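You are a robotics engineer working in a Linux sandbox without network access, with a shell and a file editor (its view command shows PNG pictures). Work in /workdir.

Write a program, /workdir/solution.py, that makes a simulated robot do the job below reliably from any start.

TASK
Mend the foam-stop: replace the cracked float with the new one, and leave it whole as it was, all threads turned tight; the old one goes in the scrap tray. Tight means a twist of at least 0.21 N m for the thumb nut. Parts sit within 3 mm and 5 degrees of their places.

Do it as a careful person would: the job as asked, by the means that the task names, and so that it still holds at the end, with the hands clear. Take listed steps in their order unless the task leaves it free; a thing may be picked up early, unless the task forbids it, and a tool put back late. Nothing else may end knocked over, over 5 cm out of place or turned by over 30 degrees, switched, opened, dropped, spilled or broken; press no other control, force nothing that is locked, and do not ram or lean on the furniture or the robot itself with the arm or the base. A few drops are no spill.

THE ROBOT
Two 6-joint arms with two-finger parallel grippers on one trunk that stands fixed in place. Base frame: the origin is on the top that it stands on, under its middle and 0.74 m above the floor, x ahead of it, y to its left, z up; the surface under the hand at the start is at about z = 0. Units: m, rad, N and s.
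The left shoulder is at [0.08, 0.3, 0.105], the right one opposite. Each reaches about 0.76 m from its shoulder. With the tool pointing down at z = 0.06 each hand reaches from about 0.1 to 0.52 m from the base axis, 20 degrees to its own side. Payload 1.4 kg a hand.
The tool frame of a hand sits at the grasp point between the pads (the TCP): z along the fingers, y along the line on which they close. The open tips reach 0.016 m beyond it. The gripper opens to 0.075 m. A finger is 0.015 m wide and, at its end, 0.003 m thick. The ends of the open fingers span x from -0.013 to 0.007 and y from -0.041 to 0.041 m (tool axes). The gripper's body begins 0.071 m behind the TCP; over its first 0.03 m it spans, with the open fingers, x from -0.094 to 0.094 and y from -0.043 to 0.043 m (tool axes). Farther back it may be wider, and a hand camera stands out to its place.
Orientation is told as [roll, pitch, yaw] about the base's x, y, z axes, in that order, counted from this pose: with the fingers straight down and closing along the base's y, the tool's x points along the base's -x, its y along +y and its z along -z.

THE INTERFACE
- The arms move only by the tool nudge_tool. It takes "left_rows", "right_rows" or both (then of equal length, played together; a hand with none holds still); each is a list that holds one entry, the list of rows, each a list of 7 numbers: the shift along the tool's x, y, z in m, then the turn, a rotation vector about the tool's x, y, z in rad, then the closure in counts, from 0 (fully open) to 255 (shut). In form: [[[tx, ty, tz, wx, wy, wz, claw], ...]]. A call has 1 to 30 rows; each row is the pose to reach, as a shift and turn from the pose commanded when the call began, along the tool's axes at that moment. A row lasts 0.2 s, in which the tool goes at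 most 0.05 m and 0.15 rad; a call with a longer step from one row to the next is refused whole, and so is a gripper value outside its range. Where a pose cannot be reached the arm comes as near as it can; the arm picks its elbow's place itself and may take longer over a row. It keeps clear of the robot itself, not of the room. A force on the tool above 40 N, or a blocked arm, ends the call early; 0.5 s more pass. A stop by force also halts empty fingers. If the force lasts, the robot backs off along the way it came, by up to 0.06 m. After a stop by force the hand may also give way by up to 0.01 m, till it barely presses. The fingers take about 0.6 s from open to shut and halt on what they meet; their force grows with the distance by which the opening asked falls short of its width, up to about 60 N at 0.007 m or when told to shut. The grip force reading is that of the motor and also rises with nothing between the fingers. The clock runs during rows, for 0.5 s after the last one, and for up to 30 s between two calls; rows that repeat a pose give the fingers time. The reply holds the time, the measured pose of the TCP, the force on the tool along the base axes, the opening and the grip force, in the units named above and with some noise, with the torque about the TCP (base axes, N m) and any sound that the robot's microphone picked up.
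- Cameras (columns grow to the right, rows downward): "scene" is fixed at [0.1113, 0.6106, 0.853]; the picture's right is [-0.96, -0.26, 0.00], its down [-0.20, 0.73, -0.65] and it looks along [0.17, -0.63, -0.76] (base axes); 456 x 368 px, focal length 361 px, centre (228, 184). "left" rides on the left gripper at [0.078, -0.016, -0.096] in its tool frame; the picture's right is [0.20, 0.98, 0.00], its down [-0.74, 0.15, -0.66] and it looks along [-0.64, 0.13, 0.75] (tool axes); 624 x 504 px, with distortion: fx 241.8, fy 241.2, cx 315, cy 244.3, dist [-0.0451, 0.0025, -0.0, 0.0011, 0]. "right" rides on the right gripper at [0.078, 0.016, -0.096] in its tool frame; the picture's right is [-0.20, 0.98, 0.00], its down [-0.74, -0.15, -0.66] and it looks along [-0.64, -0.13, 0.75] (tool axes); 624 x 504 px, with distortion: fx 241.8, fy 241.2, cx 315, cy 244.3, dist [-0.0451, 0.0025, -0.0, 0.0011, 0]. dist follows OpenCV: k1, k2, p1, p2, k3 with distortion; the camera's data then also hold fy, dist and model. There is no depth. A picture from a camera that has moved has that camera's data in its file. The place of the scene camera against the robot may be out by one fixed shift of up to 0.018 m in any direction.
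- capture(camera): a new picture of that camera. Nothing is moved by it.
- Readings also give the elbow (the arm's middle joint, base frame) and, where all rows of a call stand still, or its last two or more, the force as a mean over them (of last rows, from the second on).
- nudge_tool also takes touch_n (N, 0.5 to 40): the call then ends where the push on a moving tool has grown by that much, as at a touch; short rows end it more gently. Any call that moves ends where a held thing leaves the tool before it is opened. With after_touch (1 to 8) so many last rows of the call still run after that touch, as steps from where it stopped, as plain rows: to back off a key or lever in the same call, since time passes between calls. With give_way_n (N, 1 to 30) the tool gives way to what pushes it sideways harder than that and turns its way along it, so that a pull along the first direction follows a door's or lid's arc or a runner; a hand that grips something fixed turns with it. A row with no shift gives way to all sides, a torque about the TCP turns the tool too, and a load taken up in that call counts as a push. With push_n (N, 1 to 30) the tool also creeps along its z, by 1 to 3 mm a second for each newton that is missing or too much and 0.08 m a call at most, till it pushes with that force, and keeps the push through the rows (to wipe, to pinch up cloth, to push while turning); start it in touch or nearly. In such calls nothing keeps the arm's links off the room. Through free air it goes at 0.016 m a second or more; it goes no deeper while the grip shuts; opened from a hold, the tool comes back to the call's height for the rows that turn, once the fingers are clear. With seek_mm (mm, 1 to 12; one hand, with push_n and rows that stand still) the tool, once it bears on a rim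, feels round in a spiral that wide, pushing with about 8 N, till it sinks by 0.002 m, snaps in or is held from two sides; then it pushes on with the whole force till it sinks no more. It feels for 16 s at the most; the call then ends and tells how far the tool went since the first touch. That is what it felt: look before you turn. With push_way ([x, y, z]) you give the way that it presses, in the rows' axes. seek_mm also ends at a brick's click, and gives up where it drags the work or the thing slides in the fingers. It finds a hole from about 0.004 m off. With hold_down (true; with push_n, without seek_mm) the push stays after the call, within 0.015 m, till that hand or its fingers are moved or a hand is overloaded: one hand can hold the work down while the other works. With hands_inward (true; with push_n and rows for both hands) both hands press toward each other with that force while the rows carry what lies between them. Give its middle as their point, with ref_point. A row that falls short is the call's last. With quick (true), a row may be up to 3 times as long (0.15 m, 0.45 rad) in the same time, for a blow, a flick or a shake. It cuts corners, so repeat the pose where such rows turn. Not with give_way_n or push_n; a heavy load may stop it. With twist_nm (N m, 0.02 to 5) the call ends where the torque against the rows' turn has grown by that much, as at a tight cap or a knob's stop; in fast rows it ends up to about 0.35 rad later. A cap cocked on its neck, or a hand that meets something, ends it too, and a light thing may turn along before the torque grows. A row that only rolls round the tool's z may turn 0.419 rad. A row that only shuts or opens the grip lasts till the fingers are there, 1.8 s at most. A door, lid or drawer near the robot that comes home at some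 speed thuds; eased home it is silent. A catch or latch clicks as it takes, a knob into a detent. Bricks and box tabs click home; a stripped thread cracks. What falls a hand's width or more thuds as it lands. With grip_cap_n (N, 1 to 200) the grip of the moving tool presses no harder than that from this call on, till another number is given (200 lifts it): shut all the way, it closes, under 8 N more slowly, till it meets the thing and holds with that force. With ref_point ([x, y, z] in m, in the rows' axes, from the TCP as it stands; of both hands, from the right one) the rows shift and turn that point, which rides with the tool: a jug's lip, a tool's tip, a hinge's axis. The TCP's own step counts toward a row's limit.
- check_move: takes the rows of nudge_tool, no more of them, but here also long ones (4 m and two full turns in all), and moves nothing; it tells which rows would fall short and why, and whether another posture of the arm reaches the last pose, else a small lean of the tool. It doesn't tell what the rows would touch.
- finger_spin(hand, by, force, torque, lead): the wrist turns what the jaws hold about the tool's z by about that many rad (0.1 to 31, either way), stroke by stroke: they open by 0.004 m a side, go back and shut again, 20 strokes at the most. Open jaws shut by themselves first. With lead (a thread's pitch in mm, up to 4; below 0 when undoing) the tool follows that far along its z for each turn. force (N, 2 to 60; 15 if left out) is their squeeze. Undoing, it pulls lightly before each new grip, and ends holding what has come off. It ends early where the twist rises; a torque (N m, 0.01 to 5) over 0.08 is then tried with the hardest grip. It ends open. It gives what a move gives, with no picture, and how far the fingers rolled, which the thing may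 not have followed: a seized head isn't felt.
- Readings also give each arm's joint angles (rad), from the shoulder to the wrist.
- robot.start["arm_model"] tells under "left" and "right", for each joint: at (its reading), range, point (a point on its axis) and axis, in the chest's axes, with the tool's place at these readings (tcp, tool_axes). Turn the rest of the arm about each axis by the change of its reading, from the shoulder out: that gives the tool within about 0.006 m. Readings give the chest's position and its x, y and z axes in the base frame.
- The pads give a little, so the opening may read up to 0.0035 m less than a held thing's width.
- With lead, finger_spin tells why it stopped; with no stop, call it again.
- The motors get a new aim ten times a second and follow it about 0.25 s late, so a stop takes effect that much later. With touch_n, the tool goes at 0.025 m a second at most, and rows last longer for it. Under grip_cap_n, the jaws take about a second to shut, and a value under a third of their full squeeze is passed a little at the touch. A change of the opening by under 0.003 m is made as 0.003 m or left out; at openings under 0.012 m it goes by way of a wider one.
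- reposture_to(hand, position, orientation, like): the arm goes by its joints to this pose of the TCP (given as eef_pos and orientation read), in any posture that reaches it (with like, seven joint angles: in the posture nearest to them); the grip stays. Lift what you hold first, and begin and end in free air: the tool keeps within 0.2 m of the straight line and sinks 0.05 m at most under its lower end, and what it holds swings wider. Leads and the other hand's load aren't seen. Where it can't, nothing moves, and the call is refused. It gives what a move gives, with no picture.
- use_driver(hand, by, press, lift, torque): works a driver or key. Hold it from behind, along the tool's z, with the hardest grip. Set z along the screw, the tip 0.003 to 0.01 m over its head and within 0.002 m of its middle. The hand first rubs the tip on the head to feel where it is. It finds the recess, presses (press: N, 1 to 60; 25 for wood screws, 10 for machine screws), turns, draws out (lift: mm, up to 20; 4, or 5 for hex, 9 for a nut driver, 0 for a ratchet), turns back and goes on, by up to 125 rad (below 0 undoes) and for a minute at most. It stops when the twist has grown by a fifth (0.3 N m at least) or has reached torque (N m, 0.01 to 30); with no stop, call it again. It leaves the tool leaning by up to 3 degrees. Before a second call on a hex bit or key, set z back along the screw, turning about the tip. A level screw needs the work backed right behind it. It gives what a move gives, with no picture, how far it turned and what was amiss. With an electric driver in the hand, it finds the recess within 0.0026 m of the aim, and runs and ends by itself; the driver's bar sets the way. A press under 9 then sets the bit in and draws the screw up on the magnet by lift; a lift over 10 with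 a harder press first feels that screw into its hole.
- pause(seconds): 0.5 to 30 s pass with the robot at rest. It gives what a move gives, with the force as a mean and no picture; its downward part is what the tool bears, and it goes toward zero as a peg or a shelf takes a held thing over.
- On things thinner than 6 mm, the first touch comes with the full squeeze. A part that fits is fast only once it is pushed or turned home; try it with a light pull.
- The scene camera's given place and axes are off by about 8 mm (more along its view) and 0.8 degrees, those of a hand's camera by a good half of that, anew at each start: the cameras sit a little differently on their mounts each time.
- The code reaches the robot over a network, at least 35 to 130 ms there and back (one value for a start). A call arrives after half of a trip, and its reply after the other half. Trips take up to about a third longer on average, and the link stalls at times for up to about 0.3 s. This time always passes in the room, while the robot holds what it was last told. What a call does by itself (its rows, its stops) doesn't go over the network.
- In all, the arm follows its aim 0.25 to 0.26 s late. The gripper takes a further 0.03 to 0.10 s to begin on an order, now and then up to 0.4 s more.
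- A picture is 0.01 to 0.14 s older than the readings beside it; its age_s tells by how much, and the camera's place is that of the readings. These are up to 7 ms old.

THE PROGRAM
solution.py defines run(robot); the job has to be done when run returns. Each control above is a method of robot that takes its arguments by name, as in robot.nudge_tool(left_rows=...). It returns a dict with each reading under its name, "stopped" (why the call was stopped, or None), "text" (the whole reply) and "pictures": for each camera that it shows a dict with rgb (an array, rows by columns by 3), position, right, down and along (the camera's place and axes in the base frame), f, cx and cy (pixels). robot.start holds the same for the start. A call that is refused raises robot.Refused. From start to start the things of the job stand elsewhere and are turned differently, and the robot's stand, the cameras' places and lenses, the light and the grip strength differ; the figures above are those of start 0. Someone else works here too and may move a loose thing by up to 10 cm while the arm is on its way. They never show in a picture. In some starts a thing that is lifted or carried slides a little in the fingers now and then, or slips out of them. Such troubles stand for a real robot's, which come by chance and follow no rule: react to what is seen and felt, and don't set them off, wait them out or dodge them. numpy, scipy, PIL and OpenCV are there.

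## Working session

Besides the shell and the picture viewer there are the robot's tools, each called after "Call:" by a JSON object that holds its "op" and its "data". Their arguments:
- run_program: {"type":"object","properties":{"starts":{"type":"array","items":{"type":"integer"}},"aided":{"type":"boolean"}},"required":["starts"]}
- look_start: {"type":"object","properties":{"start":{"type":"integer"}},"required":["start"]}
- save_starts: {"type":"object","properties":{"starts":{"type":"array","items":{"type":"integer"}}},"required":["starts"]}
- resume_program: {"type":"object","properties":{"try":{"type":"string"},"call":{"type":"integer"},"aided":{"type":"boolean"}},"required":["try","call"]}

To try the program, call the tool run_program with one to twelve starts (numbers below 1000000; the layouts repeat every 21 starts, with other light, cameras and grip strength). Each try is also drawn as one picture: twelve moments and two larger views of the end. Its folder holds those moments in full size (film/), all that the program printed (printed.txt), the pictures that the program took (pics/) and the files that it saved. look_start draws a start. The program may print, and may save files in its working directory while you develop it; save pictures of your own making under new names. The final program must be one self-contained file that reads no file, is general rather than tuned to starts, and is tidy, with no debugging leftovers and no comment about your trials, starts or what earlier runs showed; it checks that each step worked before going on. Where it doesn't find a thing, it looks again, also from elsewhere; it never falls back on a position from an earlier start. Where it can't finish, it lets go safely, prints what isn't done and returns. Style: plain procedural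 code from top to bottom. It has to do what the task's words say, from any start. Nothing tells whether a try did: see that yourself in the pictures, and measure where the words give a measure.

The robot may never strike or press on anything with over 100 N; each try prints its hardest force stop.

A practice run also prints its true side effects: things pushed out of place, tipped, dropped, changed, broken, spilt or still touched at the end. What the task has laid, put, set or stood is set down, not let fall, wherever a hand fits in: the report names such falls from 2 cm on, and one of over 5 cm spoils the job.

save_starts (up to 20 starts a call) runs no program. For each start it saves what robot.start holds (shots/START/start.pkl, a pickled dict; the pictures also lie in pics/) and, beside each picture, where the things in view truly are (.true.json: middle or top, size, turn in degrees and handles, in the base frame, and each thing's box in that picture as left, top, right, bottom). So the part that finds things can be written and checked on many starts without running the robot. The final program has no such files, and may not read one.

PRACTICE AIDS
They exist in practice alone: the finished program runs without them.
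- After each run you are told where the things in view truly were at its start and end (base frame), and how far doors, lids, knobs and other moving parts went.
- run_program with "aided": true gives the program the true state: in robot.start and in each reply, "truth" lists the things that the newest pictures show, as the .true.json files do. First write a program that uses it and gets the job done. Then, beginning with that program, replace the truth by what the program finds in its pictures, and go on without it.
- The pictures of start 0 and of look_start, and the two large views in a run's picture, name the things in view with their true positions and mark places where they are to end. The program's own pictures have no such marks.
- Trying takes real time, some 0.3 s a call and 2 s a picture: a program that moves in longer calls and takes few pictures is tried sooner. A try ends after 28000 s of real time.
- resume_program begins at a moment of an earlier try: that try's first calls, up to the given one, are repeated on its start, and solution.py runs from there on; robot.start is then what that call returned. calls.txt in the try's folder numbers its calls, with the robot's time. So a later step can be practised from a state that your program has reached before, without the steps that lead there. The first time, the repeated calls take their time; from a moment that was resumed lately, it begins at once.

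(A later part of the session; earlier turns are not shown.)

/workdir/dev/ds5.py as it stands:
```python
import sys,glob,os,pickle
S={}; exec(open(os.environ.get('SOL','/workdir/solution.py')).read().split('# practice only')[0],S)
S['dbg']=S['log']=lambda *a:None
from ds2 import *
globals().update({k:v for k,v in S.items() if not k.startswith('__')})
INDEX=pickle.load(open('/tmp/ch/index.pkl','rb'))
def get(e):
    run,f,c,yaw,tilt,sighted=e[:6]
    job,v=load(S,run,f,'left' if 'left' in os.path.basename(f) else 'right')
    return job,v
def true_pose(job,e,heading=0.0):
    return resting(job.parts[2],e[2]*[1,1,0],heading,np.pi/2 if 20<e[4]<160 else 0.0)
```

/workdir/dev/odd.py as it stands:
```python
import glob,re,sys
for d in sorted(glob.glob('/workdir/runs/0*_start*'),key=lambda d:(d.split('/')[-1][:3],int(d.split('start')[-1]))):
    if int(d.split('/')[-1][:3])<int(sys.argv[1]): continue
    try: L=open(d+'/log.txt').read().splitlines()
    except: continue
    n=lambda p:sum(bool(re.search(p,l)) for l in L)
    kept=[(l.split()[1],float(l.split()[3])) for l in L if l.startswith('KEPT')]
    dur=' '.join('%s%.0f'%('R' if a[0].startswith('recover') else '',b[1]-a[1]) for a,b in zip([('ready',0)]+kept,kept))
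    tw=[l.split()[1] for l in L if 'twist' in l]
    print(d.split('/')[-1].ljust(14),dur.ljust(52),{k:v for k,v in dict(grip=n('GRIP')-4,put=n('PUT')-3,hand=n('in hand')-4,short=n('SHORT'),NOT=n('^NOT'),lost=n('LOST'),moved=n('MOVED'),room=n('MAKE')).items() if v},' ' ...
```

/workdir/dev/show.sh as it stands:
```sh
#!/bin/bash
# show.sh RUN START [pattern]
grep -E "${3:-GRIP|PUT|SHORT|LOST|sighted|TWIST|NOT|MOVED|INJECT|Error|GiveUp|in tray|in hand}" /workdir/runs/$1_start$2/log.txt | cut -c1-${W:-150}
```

Call:
{"op": "run_program", "data": {"starts": [88,96,97,98,99,100,101,102,103,104,105,106], "aided": true}}

```text
start 88: the program ran to its end; ended at 656 s after 413 calls; force stops 0; side effects: none; picture: runs/054_start88/film.png
truly, at the start (base frame, m): new float middle [0.3, -0.364, 0.02], turned 73.0 degrees; clear chamber middle [0.295, -0.152, 0.087], turned -90.0 degrees; chamber cover middle [0.295, -0.152, 0.136], turned -90.0 degrees; thumb nut middle [0.295, -0.152, 0.158], turned -90.0 degrees; cracked float middle [0.295, -0.152, 0.07], turned -90.0 degrees; scrap tray top [0.354, 0.353, 0.004], turned -92.0 degrees; scrap tray middle [0.354, 0.353, 0.015], turned -92.0 degrees; leaflet middle [0.489, -0.011, 0.133], turned -84.0 degrees; cup of pale blue paint middle [0.155, 0.128, 0.045], turned -78.0 degrees
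truly, at the end (base frame, m): new float middle [0.295, -0.152, 0.07], turned 111.0 degrees; clear chamber middle [0.296, -0.152, 0.087], turned 156.0 degrees; chamber cover middle [0.295, -0.152, 0.136], turned -95.0 degrees; thumb nut middle [0.295, -0.152, 0.158], turned -69.0 degrees; cracked float middle [0.355, 0.353, 0.024], turned 15.0 degrees; scrap tray top [0.354, 0.353, 0.004], turned -92.0 degrees; scrap tray middle [0.354, 0.353, 0.015], turned -92.0 degrees; cup of pale blue paint middle [0.155, 0.128, 0.045], turned -78.0 degrees; leaflet middle [0.489, -0.011, 0.133], turned -84.0 degrees
The old float has left the fingers.
The chamber has left the fingers.
The chamber has left the fingers.
The thumb nut took 6.0 turns and a twist of 0.39 N m.
The new float is in, the thumb nut is tight and the old float is in the scrap tray.

start 96: the program ran to its end; ended at 518 s after 326 calls; force stops 0; side effects: none; picture: runs/054_start96/film.png
truly, at the start (base frame, m): new float middle [0.183, -0.192, 0.02], turned 146.0 degrees; clear chamber middle [0.295, -0.152, 0.087], turned -90.0 degrees; chamber cover middle [0.295, -0.152, 0.136], turned -90.0 degrees; thumb nut middle [0.295, -0.152, 0.158], turned -90.0 degrees; cracked float middle [0.295, -0.152, 0.07], turned -90.0 degrees; scrap tray top [0.366, 0.28, 0.004], turned -82.0 degrees; scrap tray middle [0.366, 0.28, 0.015], turned -82.0 degrees; leaflet middle [0.54, -0.194, 0.133], turned -94.0 degrees; cup of pale blue paint middle [0.155, 0.128, 0.045], turned -78.0 degrees
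truly, at the end (base frame, m): new float middle [0.295, -0.152, 0.07], turned 167.0 degrees; clear chamber middle [0.295, -0.152, 0.087], turned -55.0 degrees; chamber cover middle [0.296, -0.152, 0.136], turned -90.0 degrees; thumb nut middle [0.295, -0.152, 0.158], turned -78.0 degrees; cracked float middle [0.37, 0.28, 0.024], turned -31.0 degrees; scrap tray top [0.366, 0.28, 0.004], turned -82.0 degrees; scrap tray middle [0.366, 0.28, 0.015], turned -82.0 degrees; cup of pale blue paint middle [0.155, 0.128, 0.045], turned -78.0 degrees; leaflet middle [0.54, -0.194, 0.133], turned -94.0 degrees
The thumb nut took 6.1 turns and a twist of 0.37 N m.
The new float is in, the thumb nut is tight and the old float is in the scrap tray.

start 97: the program ran to its end; ended at 525 s after 315 calls; force stops 0; side effects: none; picture: runs/054_start97/film.png
truly, at the start (base frame, m): new float middle [0.19, -0.186, 0.02], turned 128.0 degrees; clear chamber middle [0.295, -0.152, 0.087], turned -90.0 degrees; chamber cover middle [0.295, -0.152, 0.136], turned -90.0 degrees; thumb nut middle [0.295, -0.152, 0.158], turned -90.0 degrees; cracked float middle [0.295, -0.152, 0.07], turned -90.0 degrees; scrap tray top [0.353, 0.297, 0.004], turned -88.0 degrees; leaflet middle [0.491, -0.242, 0.133], turned -101.0 degrees; scrap tray middle [0.353, 0.297, 0.015], turned -88.0 degrees; cup of pale blue paint middle [0.155, 0.128, 0.045], turned -78.0 degrees
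truly, at the end (base frame, m): new float middle [0.294, -0.152, 0.07], turned 149.0 degrees; clear chamber middle [0.296, -0.152, 0.087], turned -90.0 degrees; chamber cover middle [0.296, -0.152, 0.136], turned -90.0 degrees; thumb nut middle [0.295, -0.152, 0.158], turned -68.0 degrees; cracked float middle [0.362, 0.297, 0.024], turned -28.0 degrees; scrap tray top [0.353, 0.297, 0.004], turned -88.0 degrees; scrap tray middle [0.353, 0.297, 0.015], turned -88.0 degrees; cup of pale blue paint middle [0.155, 0.128, 0.045], turned -78.0 degrees; leaflet middle [0.491, -0.242, 0.133], turned -101.0 degrees
The chamber has left the fingers.
The thumb nut took 6.1 turns and a twist of 0.37 N m.
The new float is in, the thumb nut is tight and the old float is in the scrap tray.

start 98: the program ran to its end; ended at 499 s after 309 calls; force stops 0; side effects: none; picture: runs/054_start98/film.png
truly, at the start (base frame, m): new float middle [0.35, -0.215, 0.02], turned -96.0 degrees; clear chamber middle [0.295, -0.102, 0.087], turned -90.0 degrees; chamber cover middle [0.295, -0.102, 0.136], turned -90.0 degrees; thumb nut middle [0.295, -0.102, 0.158], turned -90.0 degrees; scrap tray top [0.36, 0.342, 0.004], turned -60.0 degrees; scrap tray middle [0.36, 0.342, 0.015], turned -60.0 degrees; cup of pale blue paint middle [0.155, 0.178, 0.045], turned -78.0 degrees; leaflet middle [0.612, -0.028, 0.133], turned -90.0 degrees
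truly, at the end (base frame, m): clear chamber middle [0.296, -0.102, 0.087], turned -88.0 degrees; chamber cover middle [0.295, -0.102, 0.136], turned -86.0 degrees; thumb nut middle [0.295, -0.102, 0.158], turned -106.0 degrees; cracked float middle [0.368, 0.346, 0.024], turned -22.0 degrees; scrap tray top [0.36, 0.342, 0.004], turned -60.0 degrees; scrap tray middle [0.36, 0.342, 0.015], turned -60.0 degrees; cup of pale blue paint middle [0.155, 0.178, 0.045], turned -78.0 degrees
The thumb nut has left the fingers.
The thumb nut took 6.2 turns and a twist of 0.45 N m.
The new float is in, the thumb nut is tight and the old float is in the scrap tray.

start 99: the program ran to its end; ended at 475 s after 296 calls; force stops 0; side effects: none; picture: runs/054_start99/film.png
truly, at the start (base frame, m): new float middle [0.331, -0.439, 0.02], turned 148.0 degrees; clear chamber middle [0.295, -0.152, 0.087], turned -90.0 degrees; chamber cover middle [0.295, -0.152, 0.136], turned -90.0 degrees; thumb nut middle [0.295, -0.152, 0.158], turned -90.0 degrees; cracked float middle [0.295, -0.152, 0.07], turned -90.0 degrees; scrap tray top [0.461, 0.326, 0.004], turned -86.0 degrees; scrap tray middle [0.461, 0.326, 0.015], turned -86.0 degrees; leaflet middle [0.544, -0.193, 0.133], turned -77.0 degrees; cup of pale blue paint middle [0.155, 0.128, 0.045], turned -78.0 degrees
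truly, at the end (base frame, m): new float middle [0.296, -0.151, 0.07], turned -155.0 degrees; clear chamber middle [0.295, -0.152, 0.087], turned -67.0 degrees; chamber cover middle [0.295, -0.152, 0.136], turned -56.0 degrees; thumb nut middle [0.295, -0.152, 0.158], turned -77.0 degrees; cracked float middle [0.464, 0.325, 0.024], turned -23.0 degrees; scrap tray top [0.461, 0.326, 0.004], turned -86.0 degrees; scrap tray middle [0.461, 0.326, 0.015], turned -86.0 degrees; cup of pale blue paint middle [0.155, 0.128, 0.045], turned -78.0 degrees; leaflet middle [0.544, -0.193, 0.133], turned -77.0 degrees
The thumb nut took 6.0 turns and a twist of 0.43 N m.
The new float is in, the thumb nut is tight and the old float is in the scrap tray.

start 100: the program ran to its end; ended at 511 s after 307 calls; force stops 0; side effects: none; picture: runs/054_start100/film.png
truly, at the start (base frame, m): new float middle [0.189, -0.253, 0.02], turned -115.0 degrees; clear chamber middle [0.245, -0.152, 0.087], turned -90.0 degrees; chamber cover middle [0.245, -0.152, 0.136], turned -90.0 degrees; thumb nut middle [0.245, -0.152, 0.158], turned -90.0 degrees; cracked float middle [0.245, -0.152, 0.07], turned -90.0 degrees; scrap tray top [0.423, 0.302, 0.004], turned -96.0 degrees; scrap tray middle [0.423, 0.302, 0.015], turned -96.0 degrees; leaflet middle [0.426, -0.248, 0.133], turned -93.0 degrees; cup of pale blue paint middle [0.105, 0.128, 0.045], turned -78.0 degrees
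truly, at the end (base frame, m): new float middle [0.244, -0.153, 0.07], turned -66.0 degrees; clear chamber middle [0.245, -0.152, 0.087], turned -80.0 degrees; chamber cover middle [0.245, -0.152, 0.136], turned 53.0 degrees; cracked float middle [0.428, 0.303, 0.024], turned -22.0 degrees; scrap tray top [0.423, 0.302, 0.004], turned -96.0 degrees; scrap tray middle [0.423, 0.302, 0.015], turned -96.0 degrees; leaflet middle [0.426, -0.248, 0.133], turned -93.0 degrees; cup of pale blue paint middle [0.105, 0.128, 0.045], turned -78.0 degrees
The thumb nut took 6.1 turns and a twist of 0.41 N m.
The new float is in, the thumb nut is tight and the old float is in the scrap tray.

start 101: the program ran to its end; ended at 500 s after 302 calls; force stops 0; side effects: none; picture: runs/054_start101/film.png
truly, at the start (base frame, m): new float middle [0.15, -0.16, 0.02], turned 55.0 degrees; clear chamber middle [0.245, -0.152, 0.087], turned -90.0 degrees; chamber cover middle [0.245, -0.152, 0.136], turned -90.0 degrees; thumb nut middle [0.245, -0.152, 0.158], turned -90.0 degrees; cracked float middle [0.245, -0.152, 0.07], turned -90.0 degrees; scrap tray top [0.394, 0.315, 0.004], turned -52.0 degrees; scrap tray middle [0.394, 0.315, 0.015], turned -52.0 degrees; leaflet middle [0.448, -0.109, 0.133], turned -89.0 degrees; cup of pale blue paint middle [0.105, 0.128, 0.045], turned -78.0 degrees
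truly, at the end (base frame, m): new float middle [0.244, -0.152, 0.07], turned 62.0 degrees; clear chamber middle [0.245, -0.152, 0.087], turned -76.0 degrees; chamber cover middle [0.244, -0.152, 0.136], turned -6.0 degrees; thumb nut middle [0.245, -0.152, 0.158], turned -82.0 degrees; cracked float middle [0.393, 0.316, 0.024], turned -19.0 degrees; scrap tray top [0.394, 0.315, 0.004], turned -52.0 degrees; scrap tray middle [0.394, 0.315, 0.015], turned -52.0 degrees; cup of pale blue paint middle [0.105, 0.128, 0.045], turned -78.0 degrees; leaflet middle [0.448, -0.109, 0.133], turned -89.0 degrees
The thumb nut took 6.1 turns and a twist of 0.39 N m.
The new float is in, the thumb nut is tight and the old float is in the scrap tray.

start 102: the program ran to its end; ended at 475 s after 298 calls; force stops 0; side effects: none; picture: runs/054_start102/film.png
truly, at the start (base frame, m): new float middle [0.283, -0.309, 0.02], turned 85.0 degrees; clear chamber middle [0.245, -0.152, 0.087], turned -90.0 degrees; chamber cover middle [0.245, -0.152, 0.136], turned -90.0 degrees; thumb nut middle [0.245, -0.152, 0.158], turned -90.0 degrees; cracked float middle [0.245, -0.152, 0.07], turned -90.0 degrees; scrap tray top [0.326, 0.231, 0.004], turned -70.0 degrees; scrap tray middle [0.326, 0.231, 0.015], turned -70.0 degrees; leaflet middle [0.542, -0.001, 0.133], turned -92.0 degrees; cup of pale blue paint middle [0.105, 0.128, 0.045], turned -78.0 degrees
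truly, at the end (base frame, m): new float middle [0.245, -0.153, 0.07], turned 126.0 degrees; clear chamber middle [0.244, -0.152, 0.087], turned -70.0 degrees; chamber cover middle [0.245, -0.152, 0.136], turned -141.0 degrees; thumb nut middle [0.245, -0.152, 0.158], turned -77.0 degrees; cracked float middle [0.327, 0.233, 0.024], turned -37.0 degrees; scrap tray top [0.326, 0.231, 0.004], turned -70.0 degrees; scrap tray middle [0.326, 0.231, 0.015], turned -70.0 degrees; cup of pale blue paint middle [0.105, 0.128, 0.045], turned -78.0 degrees; leaflet middle [0.542, -0.001, 0.133], turned -92.0 degrees
The thumb nut took 6.4 turns and a twist of 0.37 N m.
The new float is in, the thumb nut is tight and the old float is in the scrap tray.

start 103: the program ran to its end; ended at 461 s after 289 calls; force stops 0; side effects: none; picture: runs/054_start103/film.png
truly, at the start (base frame, m): new float middle [0.379, -0.423, 0.02], turned 113.0 degrees; clear chamber middle [0.295, -0.152, 0.087], turned -90.0 degrees; chamber cover middle [0.295, -0.152, 0.136], turned -90.0 degrees; thumb nut middle [0.295, -0.152, 0.158], turned -90.0 degrees; scrap tray top [0.489, 0.312, 0.004], turned -51.0 degrees; scrap tray middle [0.489, 0.312, 0.015], turned -51.0 degrees; cup of pale blue paint middle [0.155, 0.128, 0.045], turned -78.0 degrees; leaflet middle [0.539, -0.023, 0.133], turned -79.0 degrees
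truly, at the end (base frame, m): clear chamber middle [0.296, -0.152, 0.087], turned -91.0 degrees; chamber cover middle [0.295, -0.152, 0.136], turned -92.0 degrees; thumb nut middle [0.295, -0.152, 0.158], turned -86.0 degrees; cracked float middle [0.491, 0.314, 0.024], turned -25.0 degrees; scrap tray top [0.489, 0.312, 0.004], turned -51.0 degrees; scrap tray middle [0.489, 0.312, 0.015], turned -51.0 degrees; cup of pale blue paint middle [0.155, 0.128, 0.045], turned -78.0 degrees; leaflet middle [0.539, -0.023, 0.133], turned -79.0 degrees
The thumb nut took 6.0 turns and a twist of 0.46 N m.
The new float is in, the thumb nut is tight and the old float is in the scrap tray.

start 104: the program ran to its end; ended at 511 s after 301 calls; force stops 0; side effects: none; picture: runs/054_start104/film.png
truly, at the start (base frame, m): new float middle [0.354, -0.321, 0.02], turned -164.0 degrees; clear chamber middle [0.295, -0.152, 0.087], turned -90.0 degrees; chamber cover middle [0.295, -0.152, 0.136], turned -90.0 degrees; thumb nut middle [0.295, -0.152, 0.158], turned -90.0 degrees; cracked float middle [0.295, -0.152, 0.07], turned -90.0 degrees; scrap tray top [0.459, 0.33, 0.004], turned -79.0 degrees; scrap tray middle [0.459, 0.33, 0.015], turned -79.0 degrees; leaflet middle [0.54, -0.049, 0.133], turned -90.0 degrees; cup of pale blue paint middle [0.155, 0.128, 0.045], turned -78.0 degrees
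truly, at the end (base frame, m): new float middle [0.294, -0.152, 0.07], turned -128.0 degrees; clear chamber middle [0.296, -0.152, 0.087], turned -91.0 degrees; chamber cover middle [0.295, -0.152, 0.136], turned -90.0 degrees; thumb nut middle [0.295, -0.152, 0.158], turned -69.0 degrees; cracked float middle [0.46, 0.332, 0.024], turned -22.0 degrees; scrap tray top [0.459, 0.33, 0.004], turned -79.0 degrees; scrap tray middle [0.459, 0.33, 0.015], turned -79.0 degrees; leaflet middle [0.54, -0.049, 0.133], turned -90.0 degrees
The thumb nut took 6.1 turns and a twist of 0.37 N m.
The new float is in, the thumb nut is tight and the old float is in the scrap tray.

start 105: the program ran to its end; ended at 482 s after 302 calls; force stops 0; side effects: none; picture: runs/054_start105/film.png
truly, at the start (base frame, m): new float middle [0.405, -0.279, 0.02], turned 111.0 degrees; clear chamber middle [0.295, -0.152, 0.087], turned -90.0 degrees; chamber cover middle [0.295, -0.152, 0.136], turned -90.0 degrees; thumb nut middle [0.295, -0.152, 0.158], turned -90.0 degrees; cracked float middle [0.295, -0.152, 0.07], turned -90.0 degrees; scrap tray top [0.457, 0.327, 0.004], turned -115.0 degrees; scrap tray middle [0.457, 0.327, 0.015], turned -115.0 degrees; cup of pale blue paint middle [0.155, 0.128, 0.045], turned -78.0 degrees; leaflet middle [0.575, -0.016, 0.133], turned -103.0 degrees
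truly, at the end (base frame, m): new float middle [0.295, -0.153, 0.07], turned 154.0 degrees; clear chamber middle [0.296, -0.152, 0.087], turned -89.0 degrees; chamber cover middle [0.296, -0.152, 0.136], turned -87.0 degrees; thumb nut middle [0.295, -0.152, 0.158], turned -71.0 degrees; cracked float middle [0.457, 0.327, 0.024], turned -23.0 degrees; scrap tray top [0.457, 0.327, 0.004], turned -115.0 degrees; scrap tray middle [0.457, 0.327, 0.015], turned -115.0 degrees; cup of pale blue paint middle [0.155, 0.128, 0.045], turned -78.0 degrees; leaflet middle [0.575, -0.016, 0.133], turned -103.0 degrees
The thumb nut took 6.1 turns and a twist of 0.43 N m.
The new float is in, the thumb nut is tight and the old float is in the scrap tray.

start 106: the program ran to its end; ended at 503 s after 317 calls; force stops 0; side effects: none; picture: runs/054_start106/film.png
truly, at the start (base frame, m): new float middle [0.24, -0.324, 0.02], turned 42.0 degrees; clear chamber middle [0.295, -0.102, 0.087], turned -90.0 degrees; chamber cover middle [0.295, -0.102, 0.136], turned -90.0 degrees; thumb nut middle [0.295, -0.102, 0.158], turned -90.0 degrees; cracked float middle [0.295, -0.102, 0.07], turned -90.0 degrees; scrap tray top [0.379, 0.266, 0.004], turned -105.0 degrees; scrap tray middle [0.379, 0.266, 0.015], turned -105.0 degrees; leaflet middle [0.533, -0.103, 0.133], turned -88.0 degrees; cup of pale blue paint middle [0.155, 0.178, 0.045], turned -78.0 degrees
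truly, at the end (base frame, m): new float middle [0.295, -0.102, 0.07], turned 121.0 degrees; clear chamber middle [0.296, -0.102, 0.087], turned -88.0 degrees; chamber cover middle [0.295, -0.101, 0.136], turned -74.0 degrees; thumb nut middle [0.295, -0.102, 0.158], turned -74.0 degrees; cracked float middle [0.38, 0.268, 0.024], turned -36.0 degrees; scrap tray top [0.379, 0.266, 0.004], turned -105.0 degrees; scrap tray middle [0.379, 0.266, 0.015], turned -105.0 degrees; cup of pale blue paint middle [0.155, 0.178, 0.045], turned -78.0 degrees; leaflet middle [0.533, -0.103, 0.133], turned -88.0 degrees
The thumb nut took 6.0 turns and a twist of 0.40 N m.
The new float is in, the thumb nut is tight and the old float is in the scrap tray.
```

```bash
cd /workdir/dev; python3 odd.py 054; for s in 88 98 100 103; do echo == $s; W=170 ./show.sh 054 $s 'seated|standing|in hand|NOT' | head -60; done
```

```text
054_start88    42 113 24 27 24 R16 45 31 19 R18 45 R13 66 28        {'grip': 6, 'put': 2, 'short': 2, 'lost': 3} 0.09 0.03 0.02 0.01 0.16 0.17 0.21 0.23 0.28 0.39
054_start96    63 117 24 26 42 32 34 27                             {'grip': 1} -0.00 0.04 0.06 0.07 0.15 0.23 0.14 0.22 0.29 0.33 0.19 0.37
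054_start97    38 125 25 27 39 34 12 R12 26 27                      {'grip': 1, 'lost': 1} 0.03 0.03 0.07 0.22 0.15 0.18 0.25 0.37
054_start98    41 118 25 27 37 32 26 27 17 R9                       {'grip': 1, 'lost': 1} 0.04 -0.00 0.06 0.12 0.15 0.15 0.26 0.27 0.45
054_start99    39 116 24 27 40 32 26 25                             {} 0.06 0.03 0.03 0.08 0.14 0.16 0.20 0.29 0.29 0.43
054_start100   42 119 28 35 40 33 32 27                             {} -0.05 0.02 0.03 0.15 0.13 0.10 0.16 0.21 0.29 0.34 0.41
054_start101   44 120 25 27 39 35 26 27                             {} 0.16 0.06 0.09 0.14 0.21 0.25 0.21 0.35 0.39
054_start102   41 113 24 28 36 31 27 26                             {} 0.07 0.04 0.07 0.12 0.10 0.17 0.21 0.25 0.37
054_start103   40 114 24 26 40 31 25 26                             {} 0.07 0.05 0.07 0.10 0.10 0.17 0.22 0.36 0.34 0.46
054_start104   43 123 26 28 40 34 30 30                             {} 0.05 0.02 0.09 0.08 0.14 0.16 0.22 0.25 0.22 0.37
054_start105   41 115 24 27 38 33 27 26                             {} 0.01 0.07 0.07 0.08 0.05 0.10 0.16 0.21 0.34 0.43
054_start106   43 120 27 28 36 33 35 27                             {'hand': 1} 0.02 0.04 0.08 0.18 0.17 0.21 0.23 0.34 0.40
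== 88
     standing [(0.281, array([ 0.35, -0.28])), (0.056, array([ 0.53, -0.56])), (0.06, array([ 0.48, -0.58])), (0.044, array([ 0.5, -0.3]))]
     in hand [-1.45  0.26  0.59 -0.06 -0.12  0.  ] 0.68 55
  fit 50 seated new float [(0.71, 54)]
     seated new float [-0.64 -0.28  0.62]
     standing [(0.089, array([ 0.49, -0.59])), (0.158, array([ 0.3 , -0.27])), (0.038, array([ 0.53, -0.57]))]
     standing [(0.22, array([ 0.3 , -0.27])), (0.107, array([ 0.52, -0.06]))]
     standing [(0.189, array([ 0.3 , -0.27])), (0.064, array([ 0.33, -0.04]))]
     standing [(0.278, array([ 0.3 , -0.27])), (0.068, array([ 0.49, -0.53])), (0.073, array([ 0.45, -0.58])), (0.051, array([ 0.51, -0.58]))]
  fit 53 seated chamber [(0.19, 13)]
     seated chamber [0.15 0.13 4.92]
  fit 55 seated chamber [(0.29, 21)]
     seated chamber [ 0.07 -0.03  1.7 ]
     standing [(0.062, array([ 0.33, -0.04])), (0.068, array([ 0.35, -0.02]))]
     standing [(0.054, array([ 0.23, -0.32]))]
     standing [(0.035, array([ 0.31, -0.22])), (0.064, array([ 0.39, -0.2 ])), (0.049, array([ 0.33, -0.05]))]
     standing [(0.089, array([ 0.15, -0.27])), (0.146, array([ 0.47, -0.33])), (0.105, array([ 0.46, -0.36]))]
     standing [(0.318, array([ 0.32, -0.31])), (0.142, array([ 0.4 , -0.18]))]
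     standing [(0.273, array([ 0.32, -0.31])), (0.049, array([ 0.48, -0.59])), (0.09, array([ 0.45, -0.56])), (0.054, array([ 0.47, -0.61]))]
  fit 61 seated chamber [(0.2, 14)]
     seated chamber [0.2  0.08 5.26]
  fit 63 seated chamber [(0.29, 21)]
     seated chamber [0.09 0.04 1.53]
     standing [(0.055, array([ 0.39, -0.2 ]))]
     standing [(0.05, array([ 0.37, -0.21])), (0.008, array([ 0.39, -0.61])), (0.06, array([ 0.35, -0.24])), (0.082, array([ 0.4 , -0.19]))]
     standing [(0.113, array([ 0.26, -0.4 ])), (0.108, array([ 0.29, -0.43])), (0.057, array([ 0.24, -0.64]))]
     standing [(0.056, array([ 0.35, -0.24])), (0.01, array([ 0.39, -0.61])), (0.077, array([ 0.21, -0.42])), (0.024, array([ 0.38, -0.22]))]
     standing [(0.061, array([ 0.35, -0.24])), (0.047, array([ 0.31, -0.2 ])), (0.002, array([ 0.39, -0.61])), (0.007, array([ 0.3 , -0.23]))]
     standing []
     standing [(0.221, array([ 0.32, -0.33])), (0.022, array([ 0.38, -0.21]))]
     standing [(0.223, array([ 0.32, -0.33])), (0.056, array([ 0.38, -0.14]))]
     standing [(0.249, array([ 0.32, -0.33])), (0.067, array([ 0.45, -0.59])), (0.067, array([ 0.48, -0.31])), (0.091, array([ 0.39, -0.6 ]))]
     in hand [ 1.38 -0.36 -0.81 -0.22 -0.23 -0.  ] 0.86 51
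  fit 73 seated chamber [(0.84, 59)]
     seated chamber [ 0.42 -0.12  2.01]
     in hand [-0.17  0.11  0.74 -0.1   0.07 -0.  ] 0.42 43
  fit 78 seated cover [(0.5, 52)]
     seated cover [ 0.03 -0.19  0.4 ]
     in hand [-0.09  0.13  1.79 -0.04  0.06  0.  ] 0.39 17
  fit 83 seated thumb nut [(0.5, 27)]
     seated thumb nut [-0.13 -0.24  0.21]
== 98
     standing [(0.307, array([ 0.31, -0.33])), (0.077, array([ 0.39, -0.14])), (0.089, array([ 0.54, -0.42]))]
     in hand [ 1.02  0.19  0.62 -0.18  0.18  0.  ] 0.69 52
  fit 37 seated new float [(0.66, 48)]
     seated new float [-0.38 -0.48 -0.97]
     standing [(0.294, array([ 0.31, -0.33])), (0.08, array([ 0.39, -0.1 ])), (0.064, array([ 0.53, -0.34]))]
     in hand [ 1.19  0.06 -1.51 -0.29 -0.2  -0.  ] 0.77 46
  fit 41 seated chamber [(0.82, 56)]
     seated chamber [ 0.42 -0.09  1.96]
     in hand [-0.02 -0.    0.38 -0.13  0.13 -0.  ] 0.85 81
  fit 46 seated cover [(0.83, 83)]
     seated cover [ 0.31  0.06 -0.05]
     in hand [  0.09   0.21 -12.85  -0.03   0.49  -0.  ] 0.96 50
  fit 54 seated thumb nut [(0.92, 48)]
     seated thumb nut [ 0.05 -0.04 -0.88]
== 100
     standing [(0.368, array([ 0.31, -0.53])), (0.079, array([ 0.44, -0.61])), (0.081, array([ 0.52, -0.7 ]))]
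     in hand [-0.03  0.38 -0.15 -0.17 -0.01 -0.  ] 0.73 57
  fit 39 seated new float [(0.63, 46)]
     seated new float [-0.56 -0.22 -1.56]
     standing [(0.362, array([ 0.31, -0.52])), (0.077, array([ 0.47, -0.65])), (0.05, array([ 0.52, -0.67]))]
     in hand [ 2.45 -0.05 -2.88 -0.16  0.57  0.  ] 0.61 38
  fit 43 seated chamber [(0.72, 49)]
     seated chamber [ 0.41 -0.16  0.82]
     in hand [-0.23  0.17  0.89 -0.24 -0.01 -0.  ] 0.8 78
  fit 48 seated cover [(0.86, 87)]
     seated cover [ 0.37  0.18 -0.23]
     in hand [ 0.06 -0.14  0.97  0.02  0.29  0.  ] 0.98 39
  fit 53 seated thumb nut [(0.92, 49)]
     seated thumb nut [ 0.28 -0.27 -0.49]
== 103
     standing [(0.335, array([ 0.3 , -0.29])), (0.092, array([ 0.48, -0.55])), (0.07, array([ 0.51, -0.59])), (0.049, array([ 0.43, -0.56]))]
     in hand [ 0.23  0.15 -4.53  0.02 -0.35 -0.  ] 0.67 61
  fit 39 seated new float [(0.84, 66)]
     seated new float [-0.5  -0.45  0.91]
     standing [(0.325, array([ 0.3 , -0.29])), (0.062, array([ 0.51, -0.59])), (0.068, array([ 0.49, -0.57])), (0.07, array([ 0.44, -0.58]))]
     in hand [ 2.13 -0.24 -1.19 -0.19 -0.44 -0.  ] 0.9 53
  fit 43 seated chamber [(0.81, 55)]
     seated chamber [0.39 0.26 1.97]
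     in hand [-0.62 -0.41  0.28 -0.04  0.03 -0.  ] 0.81 88
  fit 48 seated cover [(0.84, 91)]
     seated cover [0.07 0.09 0.07]
     in hand [-0.96  0.41  0.95 -0.18  0.05 -0.  ] 0.52 25
  fit 53 seated thumb nut [(0.54, 31)]
     seated thumb nut [-0.09 -0.29 -0.24]
```

```bash
cd /workdir/dev; W=190 ./show.sh 054 88 | grep -n -v "^  fit\|standing\|check" | sed -n '/scrap_old/,$p' | head -150
```

```text
(no output)
```

View /workdir/runs/054_start88/film.png

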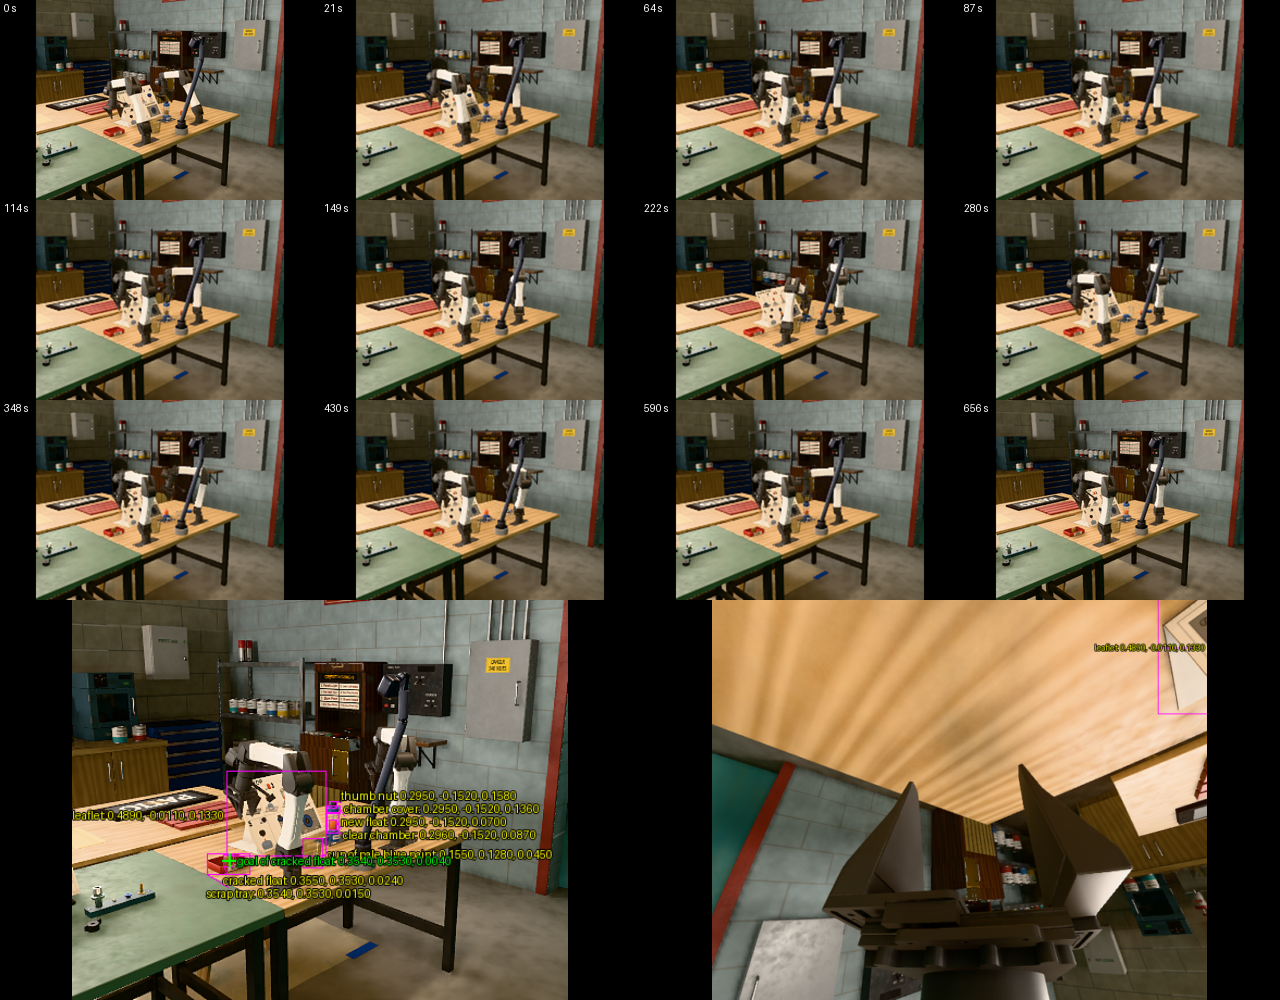

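```bash
cd /workdir/dev; cat show.sh; grep -v "^  fit\|standing\|check\|roll \|twist" /workdir/runs/054_start88/printed.txt | cut -c1-200 | grep -n "" | sed -n '/seated new float/,$p' | head -120
```

```text
#!/bin/bash
# show.sh RUN START [pattern]
grep -E "${3:-GRIP|PUT|SHORT|LOST|sighted|TWIST|NOT|MOVED|INJECT|Error|GiveUp|in tray|in hand}" /workdir/runs/$1_start$2/log.txt | cut -c1-${W:-150}
```

```bash
cd /workdir/dev; grep -v "^  fit\|standing\|check\|roll \|twist" /workdir/runs/054_start88/log.txt | cut -c1-200 | grep -n "" | sed -n '/seated new float/,$p' | head -120
```

```text
77:     seated new float [-0.64 -0.28  0.62]
78:     TRUE new float [0.295, -0.152, 0.07] yaw 111.0 tilt 0
79:     uneven False
80:KEPT refit_chamber t 322.0
81:t=322 GRIP right chamber cost 0.1 z [ 0.42  0.02 -0.91] at [ 352.94 -284.3    79.53] after None
82:  sighted chamber [ 303.62 -269.38    0.  ] [0. 0.] 0.30
83:     TRUE clear chamber [0.304, -0.266, 0.045] yaw -119.0 tilt 0
84:  sighted chamber [ 303.45 -267.63    0.  ] [0. 0.] 0.33
85:     TRUE clear chamber [0.304, -0.266, 0.045] yaw -119.0 tilt 0
86:t=331 GRIP right chamber cost 0.1 z [ 0.42  0.06 -0.91] at [ 301.35 -267.91   79.53] after None
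87:  sighted chamber [ 304.06 -267.28    0.  ] [0. 0.] 0.21
88:     TRUE clear chamber [0.304, -0.266, 0.045] yaw -119.0 tilt 0
89:t=337 feel 79.5 right [ 301.48 -267.01   79.27] tilt 24.8 y_z -0.1 open 0.0746 grip 0.0 F [0.3, 0.7, 0.2] M [0.0, -0.01, 0.0] None
90:t=340 shut on chamber right [ 302.15 -267.81   78.05] tilt 25.1 y_z 0.1 open 0.052 grip 21.8 F [-0.2, -0.4, 0.2] M [-0.03, 0.02, -0.02] None
91:t=341 LOST chamber right [ 303.38 -251.54  141.45] tilt 25.2 y_z -0.0 open 0.0359 grip 0.1 F [0.3, -0.3, -0.3] M [0.03, 0.0, 0.02] stopped in row 5 (right hand): the held thing left the tool; the comm
92:     TEXT ['stopped in row 5 (right hand): the held thing left the tool; the commanded pose is now the measured one']
93:KEPT recover_chamber t 341.4
94:     seated chamber [0.15 0.13 4.92]
95:     TRUE clear chamber [0.286, -0.329, 0.027] yaw 167.0 tilt 90
96:     seated chamber [ 0.07 -0.03  1.7 ]
97:     TRUE clear chamber [0.286, -0.329, 0.027] yaw 167.0 tilt 90
98:  sighted chamber [ 291.96 -334.92    0.  ] [75.31 90.  ] 0.32
99:     TRUE clear chamber [0.286, -0.329, 0.027] yaw 167.0 tilt 90
100:  sighted chamber [ 293.21 -333.83    0.  ] [75.45 90.  ] 0.34
101:     TRUE clear chamber [0.286, -0.329, 0.027] yaw 167.0 tilt 90
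102:KEPT refit_chamber t 358.9
103:t=359 GRIP right chamber cost 3.8 z [ 0.16  0.62 -0.77] at [ 288.63 -351.46   30.33] after -0.0
104:  sighted chamber [ 282.37 -332.45    0.  ] [76.71 90.  ] 0.17
105:     TRUE clear chamber [0.286, -0.329, 0.027] yaw 167.0 tilt 90
106:t=371 feel 30.3 right [ 278.3  -350.26   30.95] tilt 40.0 y_z -0.0 open 0.0746 grip 0.1 F [0.1, -0.2, 0.1] M [0.0, 0.03, -0.01] None
107:t=374 shut on chamber right [ 277.82 -349.89   28.97] tilt 40.4 y_z -0.0 open 0.0517 grip 22.2 F [0.2, 1.0, -0.6] M [0.03, 0.03, 0.02] None
108:t=374 PUT chamber [ 314.55 -313.45    0.  ] z [ 0.04  0.76 -0.65]
109:     bare [ 314.55 -313.45    0.  ] 0.07667731629392971 1.0 0.0 0.010213734
110:t=385 feel 59.0 right [ 315.15 -315.26   64.7 ] tilt 49.8 y_z 0.3 open 0.0517 grip 22.2 F [-0.7, -1.6, 3.2] M [-0.16, 0.07, 0.03] None
111:t=386 feel 59.0 right [ 315.72 -315.11   63.95] tilt 50.5 y_z -0.2 open 0.0517 grip 22.9 F [0.8, -0.5, 4.9] M [-0.16, 0.08, 0.04] None
112:t=389 SHORT of [ 315.54 -315.22  104.88] right [ 314.94 -314.61   92.18] tilt 50.5 y_z -0.9 open 0.0697 grip 0.1 F [-0.4, 0.9, -0.6] M [0.02, -0.01, 0.0] None
113:     TEXT []
114:  sighted chamber [ 317.19 -309.11    0.  ] [0. 0.] 0.23
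115:     TRUE clear chamber [0.32, -0.31, 0.045] yaw 74.0 tilt 0
116:t=389 GRIP right chamber cost 0.1 z [ 0.42 -0.01 -0.91] at [ 315.08 -309.04   79.53] after None
117:  sighted chamber [ 319.78 -310.99    0.  ] [0. 0.] 0.21
118:     TRUE clear chamber [0.32, -0.31, 0.045] yaw 74.0 tilt 0
119:t=398 feel 79.5 right [ 317.42 -310.81   78.94] tilt 24.6 y_z -0.3 open 0.0746 grip 0.1 F [0.5, 0.5, 0.3] M [-0.03, 0.02, -0.03] None
120:t=401 shut on chamber right [ 318.17 -310.98   78.53] tilt 25.1 y_z -0.1 open 0.052 grip 22.5 F [1.3, -0.9, 0.2] M [0.0, -0.02, -0.02] None
121:t=404 LOST chamber right [ 317.12 -219.42  233.19] tilt 25.3 y_z -0.1 open 0.0364 grip 0.2 F [1.2, 1.0, 1.0] M [0.02, 0.03, -0.06] stopped in row 14 (right hand): the held thing left the tool; the com
122:     TEXT ['stopped in row 14 (right hand): the held thing left the tool; the commanded pose is now the measured one']
123:KEPT recover_chamber t 404.0
124:     seated chamber [0.2  0.08 5.26]
125:     TRUE clear chamber [0.261, -0.407, 0.027] yaw 59.0 tilt 90
126:     seated chamber [0.09 0.04 1.53]
127:     TRUE clear chamber [0.261, -0.407, 0.027] yaw 59.0 tilt 90
128:  sighted chamber [ 260.85 -409.06    0.  ] [147.47  90.  ] 0.34
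129:     TRUE clear chamber [0.261, -0.407, 0.027] yaw 59.0 tilt 90
130:  sighted chamber [ 256.8  -409.89    0.  ] [147.98  90.  ] 0.33
131:     TRUE clear chamber [0.261, -0.407, 0.027] yaw 59.0 tilt 90
132:KEPT refit_chamber t 417.3
133:t=417 GRIP right chamber cost 5.4 z [-0.45  0.28 -0.85] at [ 271.77 -419.25   30.74] after 0.0
134:  sighted chamber [ 256.19 -410.24    0.  ] [147.79  90.  ] 0.32
135:     TRUE clear chamber [0.261, -0.407, 0.027] yaw 59.0 tilt 90
136:  sighted chamber [ 256.33 -410.08    0.  ] [148.06  90.  ] 0.32
137:     TRUE clear chamber [0.261, -0.407, 0.027] yaw 59.0 tilt 90
138:t=438 feel 30.7 right [ 272.29 -420.07   32.11] tilt 31.9 y_z -0.1 open 0.0749 grip 0.1 F [1.2, -1.3, 2.6] M [-0.08, 0.01, -0.01] None
139:t=442 shut on chamber right [ 270.11 -417.44   31.19] tilt 32.6 y_z -0.1 open 0.052 grip 22.0 F [-0.8, -0.4, 1.4] M [-0.06, -0.01, 0.0] None
140:t=442 PUT chamber [ 313.5  -326.75    0.  ] z [ 0.84 -0.09 -0.54]
141:     bare [ 313.5  -326.75    0.  ] 0.9073482428115016 1.0 0.0 0.001201156
142:t=450 feel 56.6 right [ 313.8 -325.2   64.4] tilt 58.8 y_z -0.6 open 0.052 grip 21.9 F [-0.4, -0.5, 1.6] M [0.02, 0.08, 0.0] None
143:t=450 feel 56.6 right [ 314.59 -326.82   64.08] tilt 59.5 y_z -0.3 open 0.052 grip 21.6 F [0.6, 0.9, 2.6] M [-0.03, 0.04, -0.01] None
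144:t=453 SHORT of [ 314.03 -327.17  101.68] right [ 308.66 -327.04   90.  ] tilt 56.9 y_z -0.3 open 0.0699 grip 0.1 F [-0.4, 0.6, -0.1] M [-0.05, 0.0, 0.0] None
145:     TEXT []
146:  sighted chamber [ 319.62 -327.05    0.  ] [0. 0.] 0.33
147:     TRUE clear chamber [0.321, -0.324, 0.045] yaw 117.0 tilt 0
148:  sighted chamber [ 320.59 -327.28    0.  ] [0. 0.] 0.33
149:     TRUE clear chamber [0.321, -0.324, 0.045] yaw 117.0 tilt 0
150:t=459 GRIP right chamber cost 0.1 z [ 0.42 -0.04 -0.91] at [ 318.49 -327.06   79.53] after None
151:  sighted chamber [ 320.44 -324.59    0.  ] [0. 0.] 0.21
152:     TRUE clear chamber [0.321, -0.324, 0.045] yaw 117.0 tilt 0
153:t=464 feel 79.5 right [ 318.99 -324.91   81.25] tilt 25.2 y_z 0.0 open 0.0749 grip 0.0 F [1.0, -0.1, 0.2] M [0.01, 0.02, -0.05] None
154:t=467 shut on chamber right [ 318.31 -324.62   79.18] tilt 25.1 y_z -0.0 open 0.0517 grip 21.4 F [0.2, -0.5, 0.5] M [0.03, 0.04, -0.04] None
155:     in hand [ 1.38 -0.36 -0.81 -0.22 -0.23 -0.  ] 0.86 51
156:     TRUE clear chamber [0.296, -0.15, 0.143] yaw 155.0 tilt 1
157:     off [ 0.74  0.42 -0.61] None
158:     off [ 0.76 -0.09  1.47] None
159:     off [ 0.54 -0.05  0.47] None
160:     off [ 0.09  0.72 -0.11] None
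161:t=480 feel 119.9 right [ 295.97 -153.65  122.09] tilt 25.3 y_z 0.6 open 0.0517 grip 21.7 F [0.1, 0.2, 3.1] M [0.07, 0.04, -0.01] None
162:     seated chamber [ 0.42 -0.12  2.01]
163:     TRUE clear chamber [0.296, -0.152, 0.087] yaw 155.0 tilt 0
164:     uneven False
165:KEPT refit_cover t 483.0
166:t=483 GRIP right cover cost 0.1 z [ 0.21 -0.15 -0.97] at [ 296.5  -473.27   21.33] after None
167:  sighted cover [ 302.75 -472.21    0.  ] [0. 0.] 0.17
168:     TRUE chamber cover [0.305, -0.469, 0.012] yaw -168.0 tilt 0
169:t=491 feel 21.3 right [ 303.73 -469.9    22.03] tilt 15.2 y_z -0.1 open 0.0749 grip 0.0 F [-0.1, 0.3, 0.0] M [0.01, -0.02, 0.04] None
170:t=494 shut on cover right [ 300.95 -471.75   20.71] tilt 14.8 y_z -0.1 open 0.0543 grip 21.6 F [-0.4, 0.3, -0.6] M [0.0, -0.02, -0.03] None
171:     in hand [-0.17  0.11  0.74 -0.1   0.07 -0.  ] 0.42 43
172:     TRUE chamber cover [0.295, -0.152, 0.199] yaw -100.0 tilt 2
173:     off [-0.76  0.54  0.17] None
174:     off [-0.06  0.15  0.07] None
175:     off [-0.46 -0.27 -0.22] None
176:     off [ 0.03 -0.24  0.31] None
177:t=508 feel 143.3 right [ 295.47 -152.78  146.41] tilt 14.9 y_z -0.2 open 0.0543 grip 22.0 F [-0.7, -0.7, -1.1] M [0.02, 0.03, -0.01] stopped in row 8 (right hand): the force on the tool changed by as 
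178:     seated cover [ 0.03 -0.19  0.4 ]
179:     TRUE chamber cover [0.295, -0.152, 0.137] yaw -100.0 tilt 0
180:     uneven 0.0
181:KEPT fasten_thumb_nut t 510.8
182:t=511 GRIP right thumb nut cost 0.2 z [ 0.08 -0.13 -0.99] at [ 184.77 -497.25   20.44] after None
183:  sighted thumb nut [ 185.83 -498.31    0.  ] [0. 0.] 0.18
184:     TRUE thumb nut [0.189, -0.495, 0.01] yaw -118.0 tilt 0
185:t=520 feel 20.4 right [ 184.74 -497.26   20.94] tilt 8.9 y_z 0.1 open 0.0575 grip 0.0 F [0.2, -0.3, 1.2] M [0.05, -0.02, 0.01] None
186:t=523 shut on thumb nut right [ 185.3  -497.37   19.55] tilt 8.9 y_z -0.2 open 0.0312 grip 22.1 F [0.5, -0.4, 0.1] M [0.02, -0.02, -0.01] None
187:     in hand [-0.09  0.13  1.79 -0.04  0.06  0.  ] 0.39 17
188:     TRUE thumb nut [0.295, -0.152, 0.199] yaw -28.0 tilt 2
189:     off [-0.32 -0.1   0.03] None
190:     off [0.35 0.19 0.27] None
191:     off [-0.19  0.7  -0.73] None
192:     off [-0.36 -0.35 -0.18] None
193:t=536 feel 171.7 right [ 297.87 -152.71  173.84] tilt 8.9 y_z 0.2 open 0.0312 grip 21.5 F [0.2, -0.4, 0.0] M [-0.01, 0.01, 0.01] None
194:TWIST 0.3864490277249464 turns 6.020434254622335
195:     seated thumb nut [-0.13 -0.24  0.21]
196:     TRUE thumb nut [0.295, -0.152, 0.158] yaw -69.0 tilt 0
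```

```bash
cd /workdir/dev; cp /workdir/solution.py /tmp/ch/v054.py; mkdir -p old/v054; cp p*.py old/v054/; (SOL=/tmp/ch/v054.py OMP_NUM_THREADS=1 timeout 3000 python3 t13.py v054 > /tmp/ch/v054.txt 2>&1; echo done) ; tail -12 /tmp/ch/base.txt; tail -12 /tmp/ch/v054.txt
```

```text
done
('blind', 'absent', 'none') 832 
('blind', 'absent', 'ok') 57 [ 4.  11.2 17.3]
('blind', 'lying', 'WRONG') 3 
('blind', 'lying', 'none') 10 
('blind', 'lying', 'ok') 37 [3.8 5.2 8.2]
('blind', 'upright', 'WRONG') 2 
('blind', 'upright', 'none') 64 
('blind', 'upright', 'ok') 258 [2.4 4.7 8.4]
('known', 'upright', 'WRONG') 1 
('known', 'upright', 'none') 21 
('known', 'upright', 'ok') 302 [2.4 4.5 8.4]
time 1.3061856931938463
('blind', 'absent', 'none') 863 
('blind', 'absent', 'ok') 51 [ 2.   4.6 14.3]
('blind', 'lying', 'WRONG') 1 
('blind', 'lying', 'none') 11 
('blind', 'lying', 'ok') 38 [3.8 5.2 8.2]
('blind', 'upright', 'WRONG') 2 
('blind', 'upright', 'none') 16 
('blind', 'upright', 'ok') 306 [2.7 5.  7.4]
('known', 'upright', 'WRONG') 1 
('known', 'upright', 'none') 7 
('known', 'upright', 'ok') 316 [2.7 5.  7.4]
time 0.8094133515046154
```

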